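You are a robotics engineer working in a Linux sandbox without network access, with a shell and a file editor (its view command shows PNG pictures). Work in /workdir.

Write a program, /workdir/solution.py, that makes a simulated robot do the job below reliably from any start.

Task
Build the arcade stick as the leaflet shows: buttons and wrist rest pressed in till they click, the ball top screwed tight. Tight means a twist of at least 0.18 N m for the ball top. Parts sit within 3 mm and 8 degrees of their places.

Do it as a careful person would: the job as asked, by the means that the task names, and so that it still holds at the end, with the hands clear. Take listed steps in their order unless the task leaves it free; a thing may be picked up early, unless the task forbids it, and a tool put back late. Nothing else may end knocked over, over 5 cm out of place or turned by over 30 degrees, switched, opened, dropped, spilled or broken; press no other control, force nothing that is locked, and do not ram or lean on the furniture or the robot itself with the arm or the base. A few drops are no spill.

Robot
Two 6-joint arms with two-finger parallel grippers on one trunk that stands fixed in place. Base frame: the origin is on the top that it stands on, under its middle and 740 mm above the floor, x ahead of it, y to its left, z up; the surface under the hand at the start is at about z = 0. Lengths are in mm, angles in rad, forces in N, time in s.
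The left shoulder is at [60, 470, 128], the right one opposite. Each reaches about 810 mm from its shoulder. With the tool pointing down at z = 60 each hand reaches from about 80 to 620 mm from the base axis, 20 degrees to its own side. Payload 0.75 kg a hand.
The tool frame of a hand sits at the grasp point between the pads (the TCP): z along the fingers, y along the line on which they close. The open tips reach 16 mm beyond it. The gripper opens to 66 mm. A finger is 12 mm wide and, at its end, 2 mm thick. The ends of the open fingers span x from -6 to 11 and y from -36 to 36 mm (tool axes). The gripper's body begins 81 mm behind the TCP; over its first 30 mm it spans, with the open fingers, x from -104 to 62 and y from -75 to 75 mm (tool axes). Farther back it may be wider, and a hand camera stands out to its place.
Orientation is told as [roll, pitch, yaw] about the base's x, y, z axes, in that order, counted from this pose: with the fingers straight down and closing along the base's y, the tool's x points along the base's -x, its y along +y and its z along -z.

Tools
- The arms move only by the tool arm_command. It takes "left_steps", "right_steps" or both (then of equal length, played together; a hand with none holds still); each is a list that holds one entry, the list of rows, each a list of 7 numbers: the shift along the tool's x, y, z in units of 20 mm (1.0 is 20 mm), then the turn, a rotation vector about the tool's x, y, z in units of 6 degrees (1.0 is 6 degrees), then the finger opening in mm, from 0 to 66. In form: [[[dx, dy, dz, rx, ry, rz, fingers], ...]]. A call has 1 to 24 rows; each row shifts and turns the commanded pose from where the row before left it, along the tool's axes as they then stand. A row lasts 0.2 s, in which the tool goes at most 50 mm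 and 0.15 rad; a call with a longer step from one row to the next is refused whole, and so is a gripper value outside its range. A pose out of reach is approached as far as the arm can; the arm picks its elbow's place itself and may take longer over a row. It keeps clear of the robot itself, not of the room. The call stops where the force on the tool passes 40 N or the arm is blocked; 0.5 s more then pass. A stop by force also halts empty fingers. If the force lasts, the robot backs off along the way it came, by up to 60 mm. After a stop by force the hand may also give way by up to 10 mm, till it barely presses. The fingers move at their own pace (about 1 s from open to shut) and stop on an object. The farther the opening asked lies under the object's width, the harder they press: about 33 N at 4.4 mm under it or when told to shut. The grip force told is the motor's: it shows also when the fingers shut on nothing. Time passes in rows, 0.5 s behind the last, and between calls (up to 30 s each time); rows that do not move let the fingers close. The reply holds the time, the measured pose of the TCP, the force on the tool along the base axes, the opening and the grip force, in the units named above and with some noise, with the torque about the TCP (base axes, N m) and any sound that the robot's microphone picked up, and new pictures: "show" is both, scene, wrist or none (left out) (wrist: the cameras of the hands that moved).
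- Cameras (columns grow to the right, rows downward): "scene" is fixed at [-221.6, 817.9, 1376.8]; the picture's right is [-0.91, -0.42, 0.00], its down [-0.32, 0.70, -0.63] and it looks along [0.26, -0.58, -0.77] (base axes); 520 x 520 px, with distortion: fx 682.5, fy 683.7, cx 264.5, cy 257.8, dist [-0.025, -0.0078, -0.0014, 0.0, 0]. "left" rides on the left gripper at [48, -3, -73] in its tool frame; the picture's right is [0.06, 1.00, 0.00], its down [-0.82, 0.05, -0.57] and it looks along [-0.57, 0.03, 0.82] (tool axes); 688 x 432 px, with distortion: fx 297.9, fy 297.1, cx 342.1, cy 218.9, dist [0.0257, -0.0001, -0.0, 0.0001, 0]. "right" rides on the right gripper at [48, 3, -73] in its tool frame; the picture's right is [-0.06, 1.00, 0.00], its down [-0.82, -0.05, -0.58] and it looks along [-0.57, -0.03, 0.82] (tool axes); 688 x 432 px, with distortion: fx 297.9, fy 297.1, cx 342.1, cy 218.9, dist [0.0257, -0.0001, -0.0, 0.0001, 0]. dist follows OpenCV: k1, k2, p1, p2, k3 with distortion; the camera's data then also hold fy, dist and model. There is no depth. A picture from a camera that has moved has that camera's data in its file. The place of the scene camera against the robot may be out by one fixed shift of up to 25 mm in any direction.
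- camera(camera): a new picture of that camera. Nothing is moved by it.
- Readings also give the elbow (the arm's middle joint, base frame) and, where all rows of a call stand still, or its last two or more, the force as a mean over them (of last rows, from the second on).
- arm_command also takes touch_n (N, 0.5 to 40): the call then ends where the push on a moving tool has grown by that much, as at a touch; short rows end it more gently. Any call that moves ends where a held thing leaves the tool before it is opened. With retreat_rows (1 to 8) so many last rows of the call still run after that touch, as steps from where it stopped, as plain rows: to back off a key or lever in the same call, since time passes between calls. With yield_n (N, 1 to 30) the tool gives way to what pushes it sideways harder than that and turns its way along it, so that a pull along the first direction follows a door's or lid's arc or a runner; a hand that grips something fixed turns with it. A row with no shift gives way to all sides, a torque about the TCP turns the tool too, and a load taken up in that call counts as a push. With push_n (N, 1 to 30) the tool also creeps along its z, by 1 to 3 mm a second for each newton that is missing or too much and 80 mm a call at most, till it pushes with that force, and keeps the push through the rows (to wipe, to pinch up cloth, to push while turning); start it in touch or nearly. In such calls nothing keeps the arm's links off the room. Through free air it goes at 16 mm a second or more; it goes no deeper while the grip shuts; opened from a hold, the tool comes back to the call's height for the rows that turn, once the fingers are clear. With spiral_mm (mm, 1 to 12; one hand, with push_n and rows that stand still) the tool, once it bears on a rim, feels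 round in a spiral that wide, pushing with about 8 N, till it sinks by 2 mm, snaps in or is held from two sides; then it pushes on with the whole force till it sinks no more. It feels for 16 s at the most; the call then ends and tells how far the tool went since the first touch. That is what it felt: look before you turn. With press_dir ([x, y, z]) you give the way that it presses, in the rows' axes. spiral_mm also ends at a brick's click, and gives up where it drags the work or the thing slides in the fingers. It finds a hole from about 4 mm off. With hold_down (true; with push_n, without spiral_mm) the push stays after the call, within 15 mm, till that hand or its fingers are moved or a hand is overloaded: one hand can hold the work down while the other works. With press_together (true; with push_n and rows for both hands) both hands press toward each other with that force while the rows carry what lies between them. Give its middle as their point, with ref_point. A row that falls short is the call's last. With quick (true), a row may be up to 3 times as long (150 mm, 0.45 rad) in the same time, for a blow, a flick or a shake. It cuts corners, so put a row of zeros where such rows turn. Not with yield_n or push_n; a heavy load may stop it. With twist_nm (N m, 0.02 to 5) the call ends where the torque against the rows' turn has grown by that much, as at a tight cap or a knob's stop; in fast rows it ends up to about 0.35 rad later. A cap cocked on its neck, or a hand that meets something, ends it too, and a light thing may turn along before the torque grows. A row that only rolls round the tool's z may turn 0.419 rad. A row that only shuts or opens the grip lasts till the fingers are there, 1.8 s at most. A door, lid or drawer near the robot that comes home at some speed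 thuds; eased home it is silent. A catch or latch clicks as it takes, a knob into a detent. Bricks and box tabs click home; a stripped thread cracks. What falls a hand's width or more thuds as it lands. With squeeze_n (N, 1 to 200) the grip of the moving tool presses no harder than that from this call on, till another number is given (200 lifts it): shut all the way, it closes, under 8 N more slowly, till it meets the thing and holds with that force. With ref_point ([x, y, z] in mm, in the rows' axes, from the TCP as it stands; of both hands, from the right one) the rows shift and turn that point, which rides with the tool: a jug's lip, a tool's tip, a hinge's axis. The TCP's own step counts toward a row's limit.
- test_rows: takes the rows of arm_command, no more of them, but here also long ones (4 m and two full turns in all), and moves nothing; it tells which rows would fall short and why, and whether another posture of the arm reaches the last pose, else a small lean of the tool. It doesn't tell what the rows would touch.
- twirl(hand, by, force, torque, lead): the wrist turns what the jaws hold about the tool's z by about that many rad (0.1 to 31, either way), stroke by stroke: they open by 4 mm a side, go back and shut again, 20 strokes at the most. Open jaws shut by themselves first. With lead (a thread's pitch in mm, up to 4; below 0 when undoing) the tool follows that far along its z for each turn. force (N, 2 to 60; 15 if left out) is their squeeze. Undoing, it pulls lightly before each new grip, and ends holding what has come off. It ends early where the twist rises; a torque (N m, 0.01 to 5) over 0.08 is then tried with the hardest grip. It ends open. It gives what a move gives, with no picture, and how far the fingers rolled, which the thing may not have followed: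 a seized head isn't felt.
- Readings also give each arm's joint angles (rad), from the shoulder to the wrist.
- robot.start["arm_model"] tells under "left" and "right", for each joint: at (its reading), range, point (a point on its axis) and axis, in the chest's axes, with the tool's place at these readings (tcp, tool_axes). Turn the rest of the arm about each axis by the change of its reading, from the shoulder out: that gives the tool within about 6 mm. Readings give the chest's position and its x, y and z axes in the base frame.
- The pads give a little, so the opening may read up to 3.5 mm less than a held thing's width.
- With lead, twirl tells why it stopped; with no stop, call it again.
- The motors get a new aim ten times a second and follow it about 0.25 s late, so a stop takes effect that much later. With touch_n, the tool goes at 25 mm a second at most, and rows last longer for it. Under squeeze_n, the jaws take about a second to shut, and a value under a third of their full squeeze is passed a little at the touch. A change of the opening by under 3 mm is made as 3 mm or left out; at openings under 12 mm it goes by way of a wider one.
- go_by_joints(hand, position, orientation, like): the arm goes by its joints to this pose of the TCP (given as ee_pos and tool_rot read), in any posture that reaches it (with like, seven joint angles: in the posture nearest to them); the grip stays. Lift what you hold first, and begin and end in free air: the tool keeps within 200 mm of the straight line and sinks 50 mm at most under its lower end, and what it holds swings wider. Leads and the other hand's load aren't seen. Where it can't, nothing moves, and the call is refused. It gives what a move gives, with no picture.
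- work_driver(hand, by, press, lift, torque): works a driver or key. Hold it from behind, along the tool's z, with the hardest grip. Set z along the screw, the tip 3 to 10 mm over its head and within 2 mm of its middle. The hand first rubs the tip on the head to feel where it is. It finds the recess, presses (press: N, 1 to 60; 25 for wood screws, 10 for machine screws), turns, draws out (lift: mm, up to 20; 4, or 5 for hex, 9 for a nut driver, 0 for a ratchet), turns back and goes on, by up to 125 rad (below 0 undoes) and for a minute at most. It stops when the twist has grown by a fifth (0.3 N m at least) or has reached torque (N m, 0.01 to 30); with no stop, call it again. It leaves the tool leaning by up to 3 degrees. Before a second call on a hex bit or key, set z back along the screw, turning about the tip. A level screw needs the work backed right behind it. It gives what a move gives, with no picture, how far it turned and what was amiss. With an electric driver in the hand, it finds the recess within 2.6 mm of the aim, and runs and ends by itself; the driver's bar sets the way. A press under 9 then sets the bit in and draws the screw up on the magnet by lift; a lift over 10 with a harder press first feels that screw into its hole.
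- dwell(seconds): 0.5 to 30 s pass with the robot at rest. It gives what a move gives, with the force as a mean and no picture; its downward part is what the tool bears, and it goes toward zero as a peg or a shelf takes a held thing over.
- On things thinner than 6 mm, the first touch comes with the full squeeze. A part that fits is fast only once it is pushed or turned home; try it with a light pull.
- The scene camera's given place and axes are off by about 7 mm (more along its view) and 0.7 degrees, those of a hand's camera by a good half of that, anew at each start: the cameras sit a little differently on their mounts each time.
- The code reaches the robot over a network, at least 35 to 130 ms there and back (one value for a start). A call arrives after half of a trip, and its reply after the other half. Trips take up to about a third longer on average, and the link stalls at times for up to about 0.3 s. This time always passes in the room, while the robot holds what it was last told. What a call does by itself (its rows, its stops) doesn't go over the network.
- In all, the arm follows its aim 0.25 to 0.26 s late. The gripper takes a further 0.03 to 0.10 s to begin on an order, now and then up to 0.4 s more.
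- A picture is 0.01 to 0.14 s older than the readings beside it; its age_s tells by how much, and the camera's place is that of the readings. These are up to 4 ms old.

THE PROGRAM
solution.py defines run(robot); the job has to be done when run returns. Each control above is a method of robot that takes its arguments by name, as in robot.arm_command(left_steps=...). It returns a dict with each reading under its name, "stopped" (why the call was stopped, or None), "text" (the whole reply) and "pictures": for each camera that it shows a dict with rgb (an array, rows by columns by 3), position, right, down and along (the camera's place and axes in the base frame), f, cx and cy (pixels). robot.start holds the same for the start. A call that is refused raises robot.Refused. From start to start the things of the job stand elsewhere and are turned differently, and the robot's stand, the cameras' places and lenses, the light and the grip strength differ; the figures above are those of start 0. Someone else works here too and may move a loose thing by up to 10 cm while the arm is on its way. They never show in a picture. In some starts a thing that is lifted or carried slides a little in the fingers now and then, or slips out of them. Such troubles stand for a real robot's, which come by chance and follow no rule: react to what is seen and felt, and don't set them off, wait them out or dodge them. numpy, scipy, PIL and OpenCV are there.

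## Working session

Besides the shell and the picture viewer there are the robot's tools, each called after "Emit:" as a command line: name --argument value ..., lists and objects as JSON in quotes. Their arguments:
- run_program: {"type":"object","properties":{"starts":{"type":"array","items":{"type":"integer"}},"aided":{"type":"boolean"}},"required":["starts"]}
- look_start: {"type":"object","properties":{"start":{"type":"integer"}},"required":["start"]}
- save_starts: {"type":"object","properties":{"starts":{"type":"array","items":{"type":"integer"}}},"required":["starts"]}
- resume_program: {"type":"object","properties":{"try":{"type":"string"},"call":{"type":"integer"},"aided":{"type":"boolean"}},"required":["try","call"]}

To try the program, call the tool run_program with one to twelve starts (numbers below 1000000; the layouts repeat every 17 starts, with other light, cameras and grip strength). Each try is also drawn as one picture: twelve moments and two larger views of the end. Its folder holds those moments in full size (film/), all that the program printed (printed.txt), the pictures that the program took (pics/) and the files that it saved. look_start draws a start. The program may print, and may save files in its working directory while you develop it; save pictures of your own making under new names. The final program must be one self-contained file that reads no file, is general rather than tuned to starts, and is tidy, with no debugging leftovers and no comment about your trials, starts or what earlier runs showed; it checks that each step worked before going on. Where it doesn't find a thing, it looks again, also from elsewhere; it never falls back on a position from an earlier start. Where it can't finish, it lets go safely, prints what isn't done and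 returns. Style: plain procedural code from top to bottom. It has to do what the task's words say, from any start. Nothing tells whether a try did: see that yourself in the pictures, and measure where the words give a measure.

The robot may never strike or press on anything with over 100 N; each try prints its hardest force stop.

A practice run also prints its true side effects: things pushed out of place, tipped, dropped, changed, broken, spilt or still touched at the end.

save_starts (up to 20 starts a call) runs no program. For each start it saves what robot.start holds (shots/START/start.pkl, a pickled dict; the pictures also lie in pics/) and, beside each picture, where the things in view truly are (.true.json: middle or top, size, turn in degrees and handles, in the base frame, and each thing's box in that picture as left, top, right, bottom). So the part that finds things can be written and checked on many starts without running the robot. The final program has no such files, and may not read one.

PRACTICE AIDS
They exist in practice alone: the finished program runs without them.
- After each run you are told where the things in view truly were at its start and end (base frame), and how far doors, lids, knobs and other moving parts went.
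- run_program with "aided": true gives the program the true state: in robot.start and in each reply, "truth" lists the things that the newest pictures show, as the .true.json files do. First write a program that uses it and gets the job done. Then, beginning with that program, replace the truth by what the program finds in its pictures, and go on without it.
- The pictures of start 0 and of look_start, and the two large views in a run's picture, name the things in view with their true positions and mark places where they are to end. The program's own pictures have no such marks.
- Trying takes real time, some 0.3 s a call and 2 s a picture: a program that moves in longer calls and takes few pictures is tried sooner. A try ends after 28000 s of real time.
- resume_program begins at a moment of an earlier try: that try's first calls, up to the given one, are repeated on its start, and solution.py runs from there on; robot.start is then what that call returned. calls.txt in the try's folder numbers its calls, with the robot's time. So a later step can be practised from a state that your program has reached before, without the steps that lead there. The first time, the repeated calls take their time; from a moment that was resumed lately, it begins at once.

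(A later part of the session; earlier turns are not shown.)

```bash
cd /workdir; cat dev/src/50_parts.py
```

```text
# ---------------------------------------------------------------- the parts

BALL = 17.2
# A part's frame lies in its middle with z up as it is built in. Round parts: (radius, z) along the outline.
PROFILES = {
    "arcade button": [(11.0, -12.2), (14.4, -11.4), (16.5, 4.0), (16.5, 6.7), (12.1, 11.1), (6.0, 12.2)],
    "menu button": [(8.0, -12.2), (11.4, -11.4), (13.5, 4.0), (13.5, 6.7), (9.1, 11.1), (4.0, 12.2)],
    "sleeve": [(6.5, -13.4), (6.5, 13.4)],
    "dust disc": [(19.0, -1.0), (19.0, 1.0)],
    "ball top": [(BALL * np.cos(angle), max(BALL * np.sin(angle), -16.0)) for angle in np.radians(range(-85, 90, 10))],
}
CLOUDS = {kind: np.vstack([radius * spokes(60) + z * UP for radius, z in profile]) for kind, profile in PROFILES.items()}
# The radius and the height of the dark line round a button's cap.
GROOVES, GROOVE_HEIGHT = {"arcade button": 12.8, "menu button": 9.8}, 7.6
REST_HALF = np.array([99.5, 14.5, 8.0])
BOARD_HALF = np.array([95.0, 28.0, 7.5])
PEG_SHOULDER, PEG_TOP, PEG_SPACING = 27.0, 34.0, 62.0
CLOUDS["wrist rest"] = np.array(list(product((-1, 1), repeat=3))) * REST_HALF
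# Mixes of red, green and blue in which each colour stands out from wood and from the case.
MIXES = {"red": (0.75, -1, 0), "orange": (1, -1, 0), "yellow": (0.4, 0.5, -1.2), "green": (-1, 1.4, -0.4),
         "blue": (-0.8, 0, 1), "white": (-0.3, 0, 1), "black": (-0.5, -0.5, 0)}


def hull(kind, spacing=7):
    """Points on a part's surface."""
    if kind == "wrist rest":
        return np.array(list(product(np.linspace(-1, 1, 15), (-1, 1), (-1, 1)))) * REST_HALF
    return CLOUDS[kind][::spacing]


def colour_mask(view, colour):
    image = colours(view)
    red, green, blue = image.transpose(2, 0, 1)
    total = red + green + blue + 20
    if colour == "white":
        return (blue > 0.745 * red) & (green > 0.88 * red) & (blue < 1.1 * red) & (total > np.where(blue < 0.93 * red, 280, 520))
    if colour == "black":
        return (total < 0.55 * cv2.morphologyEx(total, cv2.MORPH_CLOSE, np.ones((45, 45), np.uint8))) & (total < 200)
    return {"red": (red - np.maximum(green, blue) > 0.27 * total) & (green - blue < 0.09 * total),
            "orange": (red - green > 0.17 * total) & (green - blue > 0.07 * total),
            "yellow": (np.minimum(red, green) - blue > 0.21 * total) & (red - green < 0.17 * total),
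            "green": green - np.maximum(red, blue) > 0.09 * total,
            "blue": blue - np.maximum(red, green) > 0.13 * total}[colour]


def layers(view, colour):
    """The picture in the colour's mix, the colour's mask and the mask of what the fingers leave clear."""
    if colour not in view["layers"]:
        clear = clear_of_fingers(view, 2)
        view["layers"][colour] = (colours(view) @ np.float32(MIXES[colour]), colour_mask(view, colour) & clear, clear)
    return view["layers"][colour]


def log_shade(view):
    if "shade" not in view["layers"]:
        view["layers"]["shade"] = np.log(colours(view).sum(axis=2) + 20)
    return view["layers"]["shade"]


def rest_outline(view, frame):
    """Points of the wrist rest's orange pad that make its outline, and the direction of each edge."""
    shoulder = np.array([(0.0, 0.5)] + [(2.5 * np.cos(a) - 2.5, 5.5 + 2.5 * np.sin(a)) for a in np.radians(np.arange(0, 91, 15))])
    points, tangents = [], []
    for across, along, count in ((1, 0, 22), (0, 1, 6)):
        for side, station in product((1, -1), np.linspace(-1, 1, count) * (REST_HALF[along] - 6)):
            section = np.zeros((len(shoulder), 3))
            section[:, along], section[:, across] = station, side * (REST_HALF[across] - (0.8, 0.4)[across] + shoulder[:, 0])
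            section[:, 2] = shoulder[:, 1]
            points.append(section)
            tangents.append(np.cross(UP, side * np.eye(3)[across]))
    points = np.array(points)
    normals = edge_normals(view, carry(frame, points[:, -1]), -np.array(tangents) @ frame[:3, :3].T)[1]
    reach = (project(view, carry(frame, points)).reshape(len(points), -1, 2) * normals[:, None]).sum(axis=2)
    return points[np.arange(len(points)), reach.argmax(axis=1)], normals


def outline(view, kind, frame):
    """Points of a part that make its outline in a view, and the outward normals there."""
    if kind == "wrist rest":
        return rest_outline(view, frame)
    cloud, normals = CLOUDS[kind], spokes(48)[:, :2]
    if kind in GROOVES and "held" not in view and angle_between(view["camera"][:3, 3] - frame[:3, 3], frame[:3, 2]) < 1.15:
        # A button's sides lie in shade.
        cloud = cloud[cloud[:, 2] > 5]
    points = cloud[(project(view, carry(frame, cloud)) @ normals.T).argmax(axis=0)]
    if kind == "sleeve":
        flanks = np.flatnonzero(points[:, 2] != np.roll(points[:, 2], 1))
        points = np.vstack([points[::2]] + [points[flanks] * (1, 1, share) for share in np.linspace(-0.8, 0.8, 10)])
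        normals = np.vstack([normals[::2]] + [normals[flanks]] * 10)
    return points, normals


def unblocked(view, points, colour=None):
    """Which points neither the case nor the wrist rest hides; black ones are also lost before the case's walls."""
    result = np.ones(len(points), bool)
    for frame, half in view.get("blocks", ()):
        eye, ends = carry(inverse(frame), view["camera"][:3, 3]), carry(inverse(frame), points)
        crossings = np.array([(side * half - eye) / (ends - eye + 1e-9) for side in (-1, 1)])
        enter, leave = crossings.min(axis=0).max(axis=1), crossings.max(axis=0).min(axis=1)
        before = (1 - enter) * np.linalg.norm(ends - eye, axis=1) < 5
        if colour == "black" and half is not REST_HALF:
            before &= crossings.min(axis=0).argmax(axis=1) == 2
        result &= (enter > leave) | before | (np.abs(ends) < half).all(axis=1)
    return result


def cover(view, things):
    """Mask of the pixels that parts, given by kind and pose, cover."""
    mask = np.zeros(view["picture"]["rgb"].shape[:2], np.uint8)
    for kind, frame in things:
        pixels = project(view, carry(frame, hull(kind, 1) * (1 + 2 / np.abs(CLOUDS[kind]).max(axis=0))))
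        if (pixels[:, 0] > -1e4).any():
            cv2.fillConvexPoly(mask, cv2.convexHull(pixels[pixels[:, 0] > -1e4].astype(np.int32)), 1)
    return mask > 0


def match_groove(view, kind, frame, offsets, clear):
    """Matches the near half of the dark line round a button's cap; gives the matched edges and how many points show."""
    ways = spokes(48)[spokes(48) @ unit(carry(inverse(frame), view["camera"][:3, 3]) * (1, 1, 0)) > 0.1]
    points = GROOVES[kind] * ways + GROOVE_HEIGHT * UP
    pixels, normals = edge_normals(view, carry(frame, points), np.cross(ways, UP) @ frame[:3, :3].T)
    before, line, after = (sample(log_shade(view), pixels[:, None] + normals[:, None] * (offsets + by)[:, None])
                           for by in (-2.5, 0, 2.5))
    offset, depth = peaks((before + after) / 2 - line - np.abs(before - after) / 3, offsets)
    good = inside(clear, pixels) & (depth > 0.06)
    return (points[good], (pixels + normals * offset[:, None])[good], normals[good]), inside(clear, pixels).sum()


def match_colour(view, colour, frame, points, normals, offsets, clear):
    """Matches points of a part's outline to where its colour ends; gives the matched edges and how many points show."""
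    pixels = project(view, carry(frame, points))
    offset, height = peaks(-rises(layers(view, colour)[0], pixels, normals, offsets), offsets)
    found = pixels + normals * offset[:, None]
    shown = inside(clear, pixels + normals) & inside(clear, pixels - normals)
    shown &= unblocked(view, carry(frame, points), colour)
    good = shown & inside(clear, found + normals) & (height > 6)
    return (points[good], found[good], normals[good]), shown.sum()


def match_cap(view, part, frame, offsets, clear):
    """Matches the far half of a built-in button's outline, where no shade blurs it."""
    points, normals = (values[::2] for values in outline(view, part["kind"], frame))
    far = points @ unit(carry(inverse(frame), view["camera"][:3, 3]) * (1, 1, 0)) < 5
    return match_colour(view, part["colour"], frame, points[far], normals[far], offsets, clear)


def match_outline(view, part, frame, search):
    """Matches a part's outline, and a held button's groove too."""
    offsets, clear = np.arange(-search, search + 0.1, 0.5), layers(view, part["colour"])[2]
    edges, shown = match_colour(view, part["colour"], frame, *outline(view, part["kind"], frame), offsets, clear)
    if "held" in view and part["kind"] in GROOVES:
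        line, count = match_groove(view, part["kind"], frame, offsets, clear)
        return joined(edges, line), shown + count
    return edges, shown


def fit_part(views, part, frame, slack, searches):
    """Fits a part's outline in the views; slack tells how far (mm, degrees) its pose may be from the guess.

    Gives the pose and, for each view, how many points of the outline fit and how many show."""
    free, change = np.flatnonzero(slack), np.zeros(np.count_nonzero(slack))

    def placed(values):
        return nudged(frame, np.eye(6)[free].T @ values)

    for search in searches:
        matches = [match_outline(view, part, placed(change), search) for view in views]

        def errors(values):
            moved = placed(values)
            return np.concatenate([misses(view, edges, frame=moved) for view, (edges, _) in zip(views, matches)])

        change = robust_fit(errors, lambda values: 2 * values / np.array(slack)[free], change, max(search / 5, 0.5))
    return placed(change), np.array([((np.abs(misses(view, edges, frame=placed(change))) < 1.0).sum(), shown)
                                     for view, (edges, shown) in zip(views, matches)])


def filling(view, part, frame):
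    """The share of a part's silhouette that has its colour, less that of a band round it."""
    _, mask, clear = layers(view, part["colour"])
    points, normals = outline(view, part["kind"], frame)
    shown = unblocked(view, carry(frame, points), part["colour"])
    pixels, normals, middle = project(view, carry(frame, points))[shown], normals[shown], project(view, frame[:3, 3])
    inner = np.vstack([middle + share * (pixels - 1.5 * normals - middle) for share in (0.55, 0.7, 0.85)])
    shares = [inside(mask, spots).sum() / max(inside(clear, spots).sum(), 1) for spots in (inner, pixels + 4 * normals)]
    return shares[0] - shares[1]


def lying(kind, spot, floor, axis):
    """The pose of a part with this axis that rests over a spot on a floor."""
    axes = turn_onto(UP, unit(np.array(axis, float)))
    return pose((spot[0], spot[1], floor - (CLOUDS[kind] @ axes.T)[:, 2].min()), axes)


def has_heading(kind, frame):
    """Whether a resting part's outline changes as it turns on the table."""
    return kind == "wrist rest" or (kind != "ball top" and abs(frame[2, 2]) < 0.7)


def showing(views, part, frame):
    """The views in which a part at this pose would show, the nearest first."""
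    spots = carry(frame, 8 * spokes(8))
    views = [view for view in views
             if (inside(layers(view, part["colour"])[2], project(view, spots), 6) & unblocked(view, spots)).mean() > 0.6]
    if part["kind"] == "sleeve":
        # Seen nearly end on, the sleeve's glossy flank mirrors the table.
        views = [view for view in views if abs(unit(view["camera"][:3, 3] - frame[:3, 3]) @ frame[:3, 2]) < 0.93] or views
    return sorted(views, key=lambda view: np.linalg.norm(view["camera"][:3, 3] - frame[:3, 3]))[:4]


def groove(view, frame):
    """How much darker the line is where an arcade button's cap would meet its rim."""
    eye = carry(inverse(frame), view["camera"][:3, 3])
    ways = spokes(36)[spokes(36) @ unit(eye * (1, 1, 0)) > -0.2]
    points = ways[:, None] * np.arange(7.0, 16.6, 0.5)[:, None] + GROOVE_HEIGHT * UP
    shade = sample(log_shade(view), project(view, carry(frame, points)).reshape(len(ways), -1, 2))
    dips = np.minimum(np.maximum.accumulate(shade, axis=1), np.maximum.accumulate(shade[:, ::-1], axis=1)[:, ::-1]) - shade
    return np.percentile(dips[:, 5:].max(axis=1), 35)


def judge(views, part, frame):
    """Fits a resting part from a guess of its pose; gives a mark for the fit, 1 at best, and the pose."""
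    views = showing(views, part, frame)
    likely = [view for view in views if filling(view, part, frame) > 0.15]
    if len(likely) < max(1, min(2, len(views) - 1)):
        return 0.0, frame
    turns, marks = has_heading(part["kind"], frame), []
    slack = (10, 10, 0.2 if part["kind"] == "wrist rest" else 1.5, 0, 0, 20 * turns)
    frame = fit_part(likely, part, frame, slack, (18, 12, 7, 4, 2.5)[0 if part["kind"] == "sleeve" and turns else 2:])[0]
    for view in likely:
        own, ((fit, shown),) = fit_part([view], part, frame, (2, 2, 0, 0, 0, turns), (3, 2))
        marks.append(fit / (shown + 3) * max(filling(view, part, own), 0) ** 0.5)
    mark = sum(sorted(marks)[-2:]) / min(len(views), 2)
    if part["colour"] == "red" and frame[2, 2] > 0.7:
        grooved = np.mean([min(groove(view, frame), 0.2) for view in likely]) > 0.085
        mark *= 1.0 if grooved == (part["kind"] == "arcade button") else 0.6
    return mark, frame


def blobs(world, view, part):
    """The middles of the patches in a view that have a part's colour and about its size."""
    mask = layers(view, part["colour"])[1].astype(np.uint8)
    if part["colour"] == "black":
        # The case's walls and the shade at their foot are black too.
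        for ends in zip(BOX_CORNERS, np.roll(BOX_CORNERS, 1, axis=0)):
            wall = project(view, carry(world["case"], [*ends, *(1.05 * np.array(ends[::-1]) - CASE_TOP * UP)]))
            if (wall > -1e4).all():
                cv2.fillConvexPoly(mask, wall.astype(np.int32), 0)
        mask = cv2.morphologyEx(mask, cv2.MORPH_CLOSE, np.ones((5, 5), np.uint8))
    mask = cv2.morphologyEx(mask, cv2.MORPH_OPEN, np.ones((3, 3), np.uint8))
    _, _, stats, middles = cv2.connectedComponentsWithStats(mask)
    reach = np.linalg.norm(at_height(view, middles, 15.0) - view["camera"][:3, 3], axis=1) / view["picture"]["f"]
    share = stats[:, cv2.CC_STAT_AREA] * reach ** 2 / np.ptp(CLOUDS[part["kind"]][:, 0]) ** 2
    return middles[1:][(share[1:] > 0.2) & (share[1:] < 6)]


def open_seats(world, part):
    """The poses in which a part would lie loose in the seats that fit it; the sleeve looks too much like the shaft."""
    return [world["case"] @ pose(other["seat"] + max(other["proud"], 0.5) * UP) for other in world["parts"]
            if other["kind"] == part["kind"] != "sleeve" and not other["built"]]


def beyond_edge(base, half, spot):
    """How far a spot lies outside the footprint of a box."""
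    return (np.abs(carry(inverse(base), spot)[:2]) - half[:2]).max()


def floors_under(world, part, frame):
    """The heights that a part at about this pose may stand on: a seat, a peg, another thing or the table."""
    spot, foot, floors = frame[:3, 3], carry(frame, CLOUDS[part["kind"]])[:, 2].min(), [0.0]
    for seat in open_seats(world, part):
        if np.linalg.norm(seat[:2, 3] - spot[:2]) < 5:
            return [carry(seat, CLOUDS[part["kind"]])[:, 2].min()]
    if part["kind"] == "dust disc" and abs(foot - PEG_SHOULDER) < 6:
        return [PEG_SHOULDER]
    rest = world["rest"]
    bases = [(world["board"], BOARD_HALF, 10), (shifted(world["case"], -CASE_TOP / 2 * UP), CASE_BOX, 4),
             (world["case"] @ pose(rest["seat"]) if rest["built"] else rest["frame"], REST_HALF, 4)]
    for base, half, doubt in bases[:2 if part["kind"] == "wrist rest" else 3]:
        if base is not None and beyond_edge(base, half, spot) < doubt:
            floors = floors * int(beyond_edge(base, half, spot) > -doubt) + [base[2, 3] + half[2]]
    return floors


def guesses(world, views, part, upset):
    """Poses that a part might have at the patches of its colour: upright, or upset."""
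    kind, tried = part["kind"], []
    axes = [UP] + upset * {"sleeve": [*spokes(12)[:6]], "ball top": [], "dust disc": []}.get(kind, [-UP, *spokes(12) + 0.12 * UP])
    floors = (0.0, 2 * REST_HALF[2], CASE_TOP) + (PEG_SHOULDER,) * (kind == "dust disc")
    for view, floor in product(views, floors):
        for pixel, axis in product(blobs(world, view, part), axes):
            height = lying(kind, UP, floor, axis)[2, 3]
            spot = at_height(view, pixel, height)[0]
            frame = lying(kind, spot, floor, axis)
            if not within_job(world, spot) or all(abs(other - floor) > 5 for other in floors_under(world, part, frame)):
                continue
            if floor == CASE_TOP and at_seat(world, spot, part):
                continue
            if not any(np.linalg.norm(spot - other) < 5 and way is axis for other, way in tried):
                tried.append((spot, axis))
                yield frame


def at_seat(world, spot, part):
    """Whether a spot lies over a built-in part or, for a black part, over any of the case's dark hollows."""
    local = carry(inverse(world["case"]), spot)[:2]
    return any((np.abs(local - other["seat"][:2]) < (REST_HALF[:2] + 4 if other is world["rest"] else 15)).all()
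               for other in world["parts"] if other["built"] or part["colour"] == "black")


def within_job(world, spot):
    """Whether a spot is in the arms' reach and clear of the leaflet and of other work."""
    column, row = np.round((spot[:2] - MAP_CORNER) / MAP_CELL).astype(int)
    return np.hypot(*spot[:2]) < 720 and 0 <= row < MAP_SHAPE[0] and 0 <= column < MAP_SHAPE[1] and world["clutter"][row, column] < 18


def candidates(world, views, part, upset):
    """Marks and poses of what looks like a part in the views."""
    if part["kind"] == "wrist rest":
        return [judge(views, part, guess_rest(views))]
    seats = open_seats(world, part) if upset and any(other["built"] or "last seen" in other for other in world["parts"]) else []
    return [judge(views, part, frame) for frame in [*guesses(world, views, part, upset), *seats]]


def guess_rest(views):
    seen, known = np.zeros((2, *MAP_SHAPE), np.float32)
    for view in views:
        mask, clear = level_map(view, layers(view, "orange")[1].astype(np.float32), 13.0)
        seen, known = seen + mask * clear, known + clear
    return best_bar((seen - 0.3 * known) / (known + 0.2), REST_HALF)


def find_board(world, views):
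    """The pose of the peg board, whose wood is redder than the table's."""
    tint, known = np.zeros((2, *MAP_SHAPE), np.float32)
    for view in views:
        image, clear = level_map(view, colours(view), 2 * BOARD_HALF[2])
        red, green, blue = image.transpose(2, 0, 1) + 2
        clear &= (blue < 0.73 * red) & (blue > 0.35 * red) & (green > 0.74 * red) & (green > 50)
        tint, known = tint + clear * (red - green) / (red + green), known + clear
    tint /= known + 1e-3
    return best_bar(np.clip(tint - np.median(tint[known > 0]), 0, 0.035) * (world["clutter"] < 18), BOARD_HALF)


def best_bar(evidence, half):
    """The pose on the table at which a box of this half size covers the most evidence and has the least round it."""
    def bar(along, across):
        beyond = np.maximum(np.abs(along) - half[0], np.abs(across) - half[1])
        return [np.where(beyond < 0, 1.0, np.where(beyond < 15, -1.0, 0.0))]

    return shifted(best_placement([evidence], bar, 120, range(0, 180, 2))[1], half[2] * UP)


def list_parts():
    """The parts in the leaflet's order, each with its seat in the case's frame."""
    parts = [(f"{colour} {kind}", kind, colour, (*place, -4.0), f"hole {index}")
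             for index, (colour, place, radius) in enumerate(BUTTONS)
             for kind in ["arcade button" if radius > 13 else "menu button"]]
    parts += [("wrist rest", "wrist rest", "orange", RECESS + 4.0 * UP, "recess"),
              ("sleeve", "sleeve", "black", LEVER + 13.4 * UP, None),
              ("dust disc", "dust disc", "white", LEVER + 1.0 * UP, None),
              ("ball top", "ball top", "red", LEVER + 43.0 * UP, None)]
    return [{"name": name, "kind": kind, "colour": colour, "seat": np.array(seat, float), "edges": edges,
             "frame": None, "hold": None, "built": False, "blocked": [], "proud": 0.0}
            for name, kind, colour, seat, edges in parts]


def mark_blocks(world, views):
    rest = world["rest"]["frame"]
    for view in views:
        view["blocks"] = [(shifted(world["case"], -CASE_TOP / 2 * UP), CASE_BOX)]
        view["blocks"] += [] if rest is None else [(rest, REST_HALF)]


def is_taken(world, colour, frame):
    """Whether a pose belongs to another part, or proved to be no part when seen from close by."""
    others = [part["frame"] for part in world["parts"] if part["colour"] == colour and part["frame"] is not None]
    return any(np.linalg.norm(other[:3, 3] - frame[:3, 3]) < 24 for other in others)


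def find_parts(world, views, wanted):
    """Gives the wanted parts that have no pose the poses that fit best in the views."""
    for rests, upset, least in ((True, False, 0.4), (False, False, 0.62), (False, True, 0.5)):
        mark_blocks(world, views)
        missing = [part for part in wanted if part["frame"] is None and (part["kind"] == "wrist rest") == rests]
        found = [(mark * (1.0 if frame[2, 2] > 0.7 else 0.85), kind, colour, frame)
                 for kind, colour in sorted({(part["kind"], part["colour"]) for part in missing})
                 for mark, frame in candidates(world, views, {"kind": kind, "colour": colour}, upset)]
        for mark, kind, colour, frame in sorted(found, key=lambda entry: -entry[0]):
            takers = [part for part in missing if part["frame"] is None and (part["kind"], part["colour"]) == (kind, colour)]
            if mark > least and takers and not is_taken(world, colour, frame):
                takers[0]["frame"] = frame
                if kind == "dust disc" and abs(frame[2, 3] - PEG_SHOULDER) < 5:
                    world["board"][:2, 3] = frame[:2, 3]
```

```bash
cd /workdir; cat dev/src/55_room.py dev/src/60_survey.py
```

```text
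# ---------------------------------------------------------------- room for the hands

LEAFLET_HALF, LEAFLET_DEPTH, LEAFLET_HEIGHT = 210.0, 195.0, 265.0
MARGINS = (0, 1, 2, 3, 5, 8)
WAYPOINTS = {"right": (290, -230, 100), "left": (290, 150, 100)}


def map_clutter(views, case):
    """A height map of what is not part of the job, and how far to the right the wall stands."""
    wood, paper, known = np.zeros((3, *MAP_SHAPE), np.float32)
    for view in views:
        image, clear = level_map(view, colours(view), 0.0)
        red, green, blue = image.transpose(2, 0, 1) + 2
        clear &= np.linalg.norm(MAP_SPOTS - view["camera"][:3, 3], axis=2) < 2.3 * view["camera"][2, 3]
        wood += clear & (blue < 0.73 * red) & (blue > 0.45 * red) & (green > 0.8 * red) & (green > 50)
        paper += clear & (blue > 0.74 * red) & (green > 0.88 * red) & (green > 90)
        known += clear
    other = (wood < 0.3 * known) | (known == 0)
    other &= ~(np.abs(carry(inverse(case), MAP_SPOTS)[..., :2]) < CASE_HALF + 25).all(axis=2)
    other = cv2.medianBlur(other.astype(np.uint8), 11)
    for operation, size in ((cv2.MORPH_OPEN, 19), (cv2.MORPH_CLOSE, 31)):
        other = cv2.morphologyEx(other, operation, np.ones((size, size), np.uint8))
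    heights = other * np.clip(cv2.distanceTransform(other, cv2.DIST_L2, 5) * MAP_CELL * 5 - 90, 20, 120)

    def foot(along, across):
        beyond = np.maximum(np.abs(along - 25) - 25, np.abs(across) - LEAFLET_HALF)
        return [1.0 * (beyond < 0), 1.0 * (beyond > 0) * (beyond < 15) * (along < 30) - (beyond < 0)]

    score, leaflet = best_placement([paper / (known + 0.1), wood / (known + 0.1)], foot, 235, range(-40, 41))
    if score > 800:
        along, across, _ = carry(inverse(leaflet), MAP_SPOTS).transpose(2, 0, 1)
        under = (along > 0) & (along < LEAFLET_DEPTH) & (np.abs(across) < LEAFLET_HALF + 3)
        heights[(along > -90) & (along < LEAFLET_DEPTH) & (np.abs(across) < LEAFLET_HALF + 90) & (paper > 0)] = 0
        heights[(along > -90) & (along < 0) & (np.abs(across) < LEAFLET_HALF + 40)] = 0
        heights = np.where(under, np.minimum(2 * along + 8, LEAFLET_HEIGHT), heights)
    strip = (np.abs(MAP_SPOTS[0, :, 0] - 330) < 110)
    bare = wood[:, strip].sum(axis=1) > 0.5 * known[:, strip].sum(axis=1)
    wall = max(-MAP_SPOTS[np.argmax(np.convolve(bare, np.ones(5), "valid") == 5), 0, 1], 590.0)
    # The robot's post leans back from its foot.
    xs, ys = MAP_SPOTS[..., 0], MAP_SPOTS[..., 1]
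    heights[np.hypot(xs, ys) < 46] = 120
    heights[((xs < 15) & (np.abs(ys) < 25)) | (ys < 5 - wall)] = 600
    return heights, wall


def map_heights(world, without=None):
    """Height maps of all things but one part, widened by each of the margins."""
    heights = world["clutter"].copy()

    def add(frame, corners, top):
        cells = (carry(frame, corners)[:, :2] - MAP_CORNER) / MAP_CELL
        patch = cv2.fillConvexPoly(np.zeros(MAP_SHAPE, np.uint8), cv2.convexHull(np.round(16 * cells).astype(np.int32)), 1, shift=4)
        heights[patch > 0] = np.maximum(heights[patch > 0], top)

    add(world["case"], BOX_CORNERS, CASE_TOP)
    add(world["case"], LEVER + 4 * spokes(8), CASE_TOP + SHAFT_HEIGHT)
    add(world["board"], np.sign(BOX_CORNERS) * BOARD_HALF, 2 * BOARD_HALF[2])
    for peg in (-1, 1):
        add(world["board"], 5 * spokes(8) + (peg * PEG_SPACING, 0, 0), PEG_TOP)
    for part in world["parts"]:
        frame = world["case"] @ pose(part["seat"]) if part["built"] else part["frame"]
        if part is not without and frame is not None:
            points = carry(frame, CLOUDS[part["kind"]])
            for top in np.unique(np.ceil(points[:, 2] / 4) * 4)[-3:]:
                add(pose(), points[points[:, 2] > top - 4], min(top, points[:, 2].max()))
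    return [cv2.dilate(heights, cv2.getStructuringElement(cv2.MORPH_ELLIPSE, (2 * cells + 1,) * 2)) for cells in MARGINS]


def hand_points(opening):
    """Points on the hand's hull in the tool frame."""
    points = []
    for back, side, along, out in product((0, 6, 12, 20, 28, 38, 50, 65, 80), (1, -1), (0, 0.5, 1), (0, 1)):
        points.append(((1 - along) * (-1.5 - 0.36 * back) + along * (8.1 + 0.25 * back),
                       side * (opening / 2 + (2.7 + 0.4 * back if out else 0.1 * back)), 15.8 - back))
    for xs, ys, zs in (((-60, -30, 0, 31, 62), (-75, -50, -25, 0, 25, 50, 75), (-81, -111)),
                       ((-104, -82), (-50, -25, 0, 25, 50), (-95, -130)), ((40, 66), (-22, 0, 22), (-62,)),
                       ((-55, 55), (-45, 45), (-150, -200, -240))):
        points += product(xs, ys, zs)
    return np.array(points, float)


def clearance(heights, points):
    """How far the lowest of these points lies above a height map."""
    cells = np.clip(np.round((points[:, :2] - MAP_CORNER) / MAP_CELL).astype(int), 0, np.array(MAP_SHAPE[::-1]) - 1)
    return (points[:, 2] - heights[cells[:, 1], cells[:, 0]]).min()


def room_for(maps, points):
    """How many of the margins fit between these points and the things on the table."""
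    return sum(clearance(heights, points) > 0 for heights in maps)


def lifted(arm, frame, height):
    """A pose raised to a height, and drawn in or out as far as the arm's reach needs."""
    reach = wrist_reach(arm, frame) * (1, 1, 0)
    inward = unit(reach) * np.sign(340 - np.linalg.norm(reach))
    for back in range(0, 160, 8):
        goal = shifted(frame, max(height - frame[2, 3], 0) * UP + back * inward)
        if posture(arm, goal) is not None:
            return goal
    return None


def way_is_free(arm, heights, points, start, end):
    joints = [posture(arm, frame) + arm["offsets"] for frame in (start, end)]
    for frame in path_between(arm, *joints, 15.0):
        wrist = wrist_reach(arm, frame)
        if (clearance(heights, carry(frame, points)) < 10
                or np.linalg.norm(wrist) > REACH + 10 or np.hypot(*wrist[:2]) < 90):
            return False
    return True


def travel(world, arm, goal, part=None):
    """Takes the hand, with the part that it holds, up, across and down to a pose, no higher than it must."""
    maps, points, start = map_heights(world, part), hand_points(max(arm["width"], arm["grip"])), tool_pose(arm)
    if part is not None:
        points = np.vstack([points, carry(part["hold"], hull(part["kind"]))])
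    if posture(arm, goal) is None or clearance(maps[0], carry(goal, points)) <= 0:
        return False
    waypoint = pose(WAYPOINTS[arm["name"]], tool_axes(0.0))
    # Where the start or the goal is too tight for a wide margin at the sides, the hand goes higher instead.
    for heights, via, height in product((maps[-2], maps[0] + 30), ([], [waypoint]),
                                        range(int(min(start[2, 3], goal[2, 3])), 340, 15)):
        stops = [lifted(arm, frame, height) for frame in [start, *via, goal]]
        if (all(stop is not None for stop in stops)
                and all(way_is_free(arm, heights, points, *leg) for leg in zip(stops, stops[1:]))):
            for stop in stops + [goal]:
                if not np.allclose(stop, start, atol=0.01) and not move(arm, stop, 20.0 if stop is goal else 35.0):
                    withdraw(arm, 30 * UP)
                    return False
                start = stop
            return True
    return False


# ---------------------------------------------------------------- looking round

# Places of the tool (x, y, z, yaw, pitch) from which each camera surveys its part of the table.
LOOKOUTS = {
    "right": [(350, -180, 270, -1.2, 0.35), (350, -110, 270, -1.2, 0.35), (210, -250, 270, -1.2, 0.35),
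              (150, -250, 270, -0.6, 0.35), (210, -110, 270, 0.0, 0.35), (210, -320, 270, 0.6, 0.35)],
    "left": [(280, 240, 270, -0.6, 0.35), (280, 170, 270, 0.0, 0.35), (210, 100, 270, 0.0, 0.6),
             (210, 30, 270, 0.6, 0.35)],
}
VARIATIONS = (0.0, 1.0, -1.0)
PARKING = {"right": (300, -440, 250), "left": (280, 400, 260)}


def park(arm):
    rise(arm)
    move(arm, pose(PARKING[arm["name"]], tool_axes(0.0)))


def rise(arm):
    goal = lifted(arm, tool_pose(arm), TRAVEL_HEIGHT)
    if tool_pose(arm)[2, 3] < TRAVEL_HEIGHT - 15 and goal is not None:
        move(arm, goal, 25)


def facing(arm, spot, axes, distance):
    """The tool's pose with these axes at which its camera looks at a spot from a distance."""
    return pose(spot - axes @ (arm["mount"][:3, 3] + distance * arm["mount"][:3, 2]), axes)


def sweep(arm, variation=0.0):
    views = []
    rise(arm)
    for x, y, z, yaw, pitch in LOOKOUTS[arm["name"]]:
        place = (x + 30 * variation, y - 25 * variation, z - 30 * abs(variation))
        goal = lifted(arm, pose(place, tool_axes(yaw + 0.7 * variation, pitch)), 0.0)
        if goal is not None and move(arm, goal):
            views.append(look(arm))
    return views


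def balance_colours(arm, views):
    """Takes the camera's colour cast from the wood of the table."""
    seen = []
    for view in views:
        image, known = level_map(view, view["picture"]["rgb"], 0.0)
        seen.append(image[known & (np.abs(MAP_SPOTS[..., :2] - (260, -180)) < (180, 320)).all(axis=2)].astype(float))
    seen = np.vstack(seen) + 1
    wood = seen[(seen[:, 0] > 1.1 * seen[:, 2]) & (seen[:, 1] > 0.72 * seen[:, 0]) & (seen[:, 1] > 60)]
    arm["gains"] = np.array([1.13, 1.0, 0.72]) / np.median(wood / wood[:, 1:2], axis=0)


def look_at_case(arm, case, count):
    """Looks at the case from postures that differ as much as they can."""
    options, taken, views = [], [arm["joints"]], []
    for yaw, pitch, roll, distance in product(np.arange(-2.2, 1.9, 0.4), (-0.45, -0.2, 0.1, 0.4), (-0.2, 0.2), (230, 290, 360)):
        goal = facing(arm, case[:3, 3] + 25 * np.array([np.cos(yaw), np.sin(yaw), 0]), tool_axes(yaw, pitch, roll), distance)
        x, y, z = goal[:3, 3]
        if z > TRAVEL_HEIGHT - 15 and 100 < x < 400 and np.hypot(x, y) > 170:
            joints = posture(arm, goal)
            if joints is not None and abs(joints[5]) < 2.0 and joints[2] < 2.3:
                options.append((goal, joints))
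    while options and len(views) < count:
        goal, joints = max(options, key=lambda option: min(np.linalg.norm((option[1] - other) * (2, 2, 2, 2, 2, 1)) for other in taken))
        taken.append(joints)
        move(arm, goal)
        views.append(look(arm))
    return views


def match_case(arms, views, case):
    """Matches the case's edges in the views, the surest first, calibrating as it goes."""
    for view in sorted(views, key=lambda view: np.linalg.norm(project(view, case[:3, 3]) - (344, 170))):
        if view.get("tried") or not inside(np.ones((432, 688), bool), project(view, case[:3, 3]))[0]:
            continue
        fit, view["tried"] = seek_case(view, case), True
        if fit is not None:
            view["edges"] = fit[1]
            if not any("edges" in other for other in views if other is not view):
                case = flat_pose(fit[0][0, 3], fit[0][1, 3], CASE_TOP, yaw_of(fit[0]))
            case = calibrate(arms, views, case)
    return case


def survey(right, left):
    """Looks the table over with both hands and calibrates them; gives the views and the case's pose."""
    for arm in (right, left):
        renew_aim(arm)
    park(left)
    for _ in range(4):
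        views, case = [], None
        for arm in (right, left):
            arm["offsets"] = np.zeros(6)
            own = sweep(arm)
            calibrate_mount(arm, own)
            balance_colours(arm, own)
            case = guess_case(own) if case is None else case
            own += look_at_case(arm, case, 3)
            park(arm)
            calibrate_mount(arm, own)
            views += own
            case = match_case([right] if arm is right else [right, left], views, case)
        # A last look with the first hand shows whether the case stood still throughout.
        views += look_at_case(right, case, 1)
        views[-1]["fingers"] = find_finger_edges(views[-1], 2)
        case = match_case([right, left], views, case)
        matched = [view for view in views if "edges" in view]
        if ("edges" in views[-1] and all(sum(view["arm"] is arm for view in matched) > 1 for arm in (right, left))
                and all(np.mean(misses(view, view["edges"], frame=case) ** 2) < 3.5 for view in matched)):
            return views, case
        print("The views of the case do not agree; looking again.")
    raise Unfinished("the case was not found")


def look_down_at(world, arm, spot, count):
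    """Views of a spot from above, with the hand turned another way for each."""
    options, views, yaws = [], [], []
    for yaw, pitch, distance in product(YAWS[::2], (0.5, 0.25, 0.0, -0.3), (230, 300)):
        goal = facing(arm, spot, tool_axes(yaw, pitch), distance)
        cost = ease(arm, goal)
        if cost is not None:
            options.append((cost + 6 * (0.5 - pitch), yaw, goal))
    maps = map_heights(world)
    for _, yaw, goal in sorted(options, key=lambda option: option[0]):
        if (len(views) < count and all(abs(wrapped(yaw - other)) > 0.9 for other in yaws)
                and room_for(maps[-1:], carry(goal, hand_points(OPEN)) - 15 * UP) and travel(world, arm, goal)):
            yaws.append(yaw)
            views.append(look(arm))
    return views


def follow_case(world, views):
    """Keeps track of the case in views that should show it; tells whether one of them did."""
    views = [view for view in views if inside(clear_of_fingers(view), project(view, carry(world["case"], case_edges()[0]))).mean() > 0.4]
    for anew in (False, True):
        guess = guess_case(views) if anew and views else world["case"]
        for view in views:
            fit = seek_case(view, guess, world["parts"])
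            if fit is not None:
                if np.abs(carry(fit[0], BOX_CORNERS) - carry(world["case"], BOX_CORNERS))[:, :2].max() > 5:
                    world["case"] = flat_pose(fit[0][0, 3], fit[0][1, 3], CASE_TOP, yaw_of(fit[0]))
                return True
    return False


def make_way(world, arm):
    """Parks the other arm."""
    other = world["left"] if arm is world["right"] else world["right"]
    goal = pose(PARKING[other["name"]], tool_axes(0.0))
    if np.linalg.norm((tool_pose(other) - goal)[:3, 3]) > 20 and not travel(world, other, goal):
        park(other)


def look_all_over(world, variation):
    """Finds the case and the loose parts afresh with both hands; tells whether the case was seen."""
    views = []
    for arm in (world["left"], world["right"]):
        make_way(world, arm)
        arm["grip"] = OPEN
        views += sweep(arm, variation)
    seen = follow_case(world, views[::-1])
    world["board"] = find_board(world, views)
    loose = [part for part in world["parts"] if not part["built"]]
    for part in loose:
        part["frame"], part["blocked"] = None, []
    find_parts(world, views, loose)
    return seen


def find_case_again(world):
    """Looks for a case that is no longer where it was."""
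    if not any(look_all_over(world, variation) for variation in VARIATIONS):
        raise Unfinished("the case was not found again")
    world["case lost"] = False


def look_at_spots(world, part, spots, count):
    """Looks for a part from above each of the spots."""
    views = []
    for spot in spots:
        arm = world["right"] if spot[1] < 60 - 0.35 * spot[0] else world["left"]
        make_way(world, arm)
        arm["grip"] = OPEN
        views += look_down_at(world, arm, spot, count)
    follow_case(world, views)
    find_parts(world, views, [part])


def search(world, part):
    """Looks for a part round where it was last seen, then all over the table, close by the case and from elsewhere."""
    if "last seen" in part:
        look_at_spots(world, part, [part["last seen"]], 2)
    for variation in VARIATIONS:
        if part["frame"] is None:
            look_all_over(world, variation)
        if part["frame"] is None:
            ways = spokes(4) @ turn(0.5 * variation * UP).T
            look_at_spots(world, part, carry(world["case"], ways * (170, 130, 0)) * (1, 1, 0), 2)
    if part["frame"] is None:
        raise Unfinished(f"the {part['name']} was not found")
```

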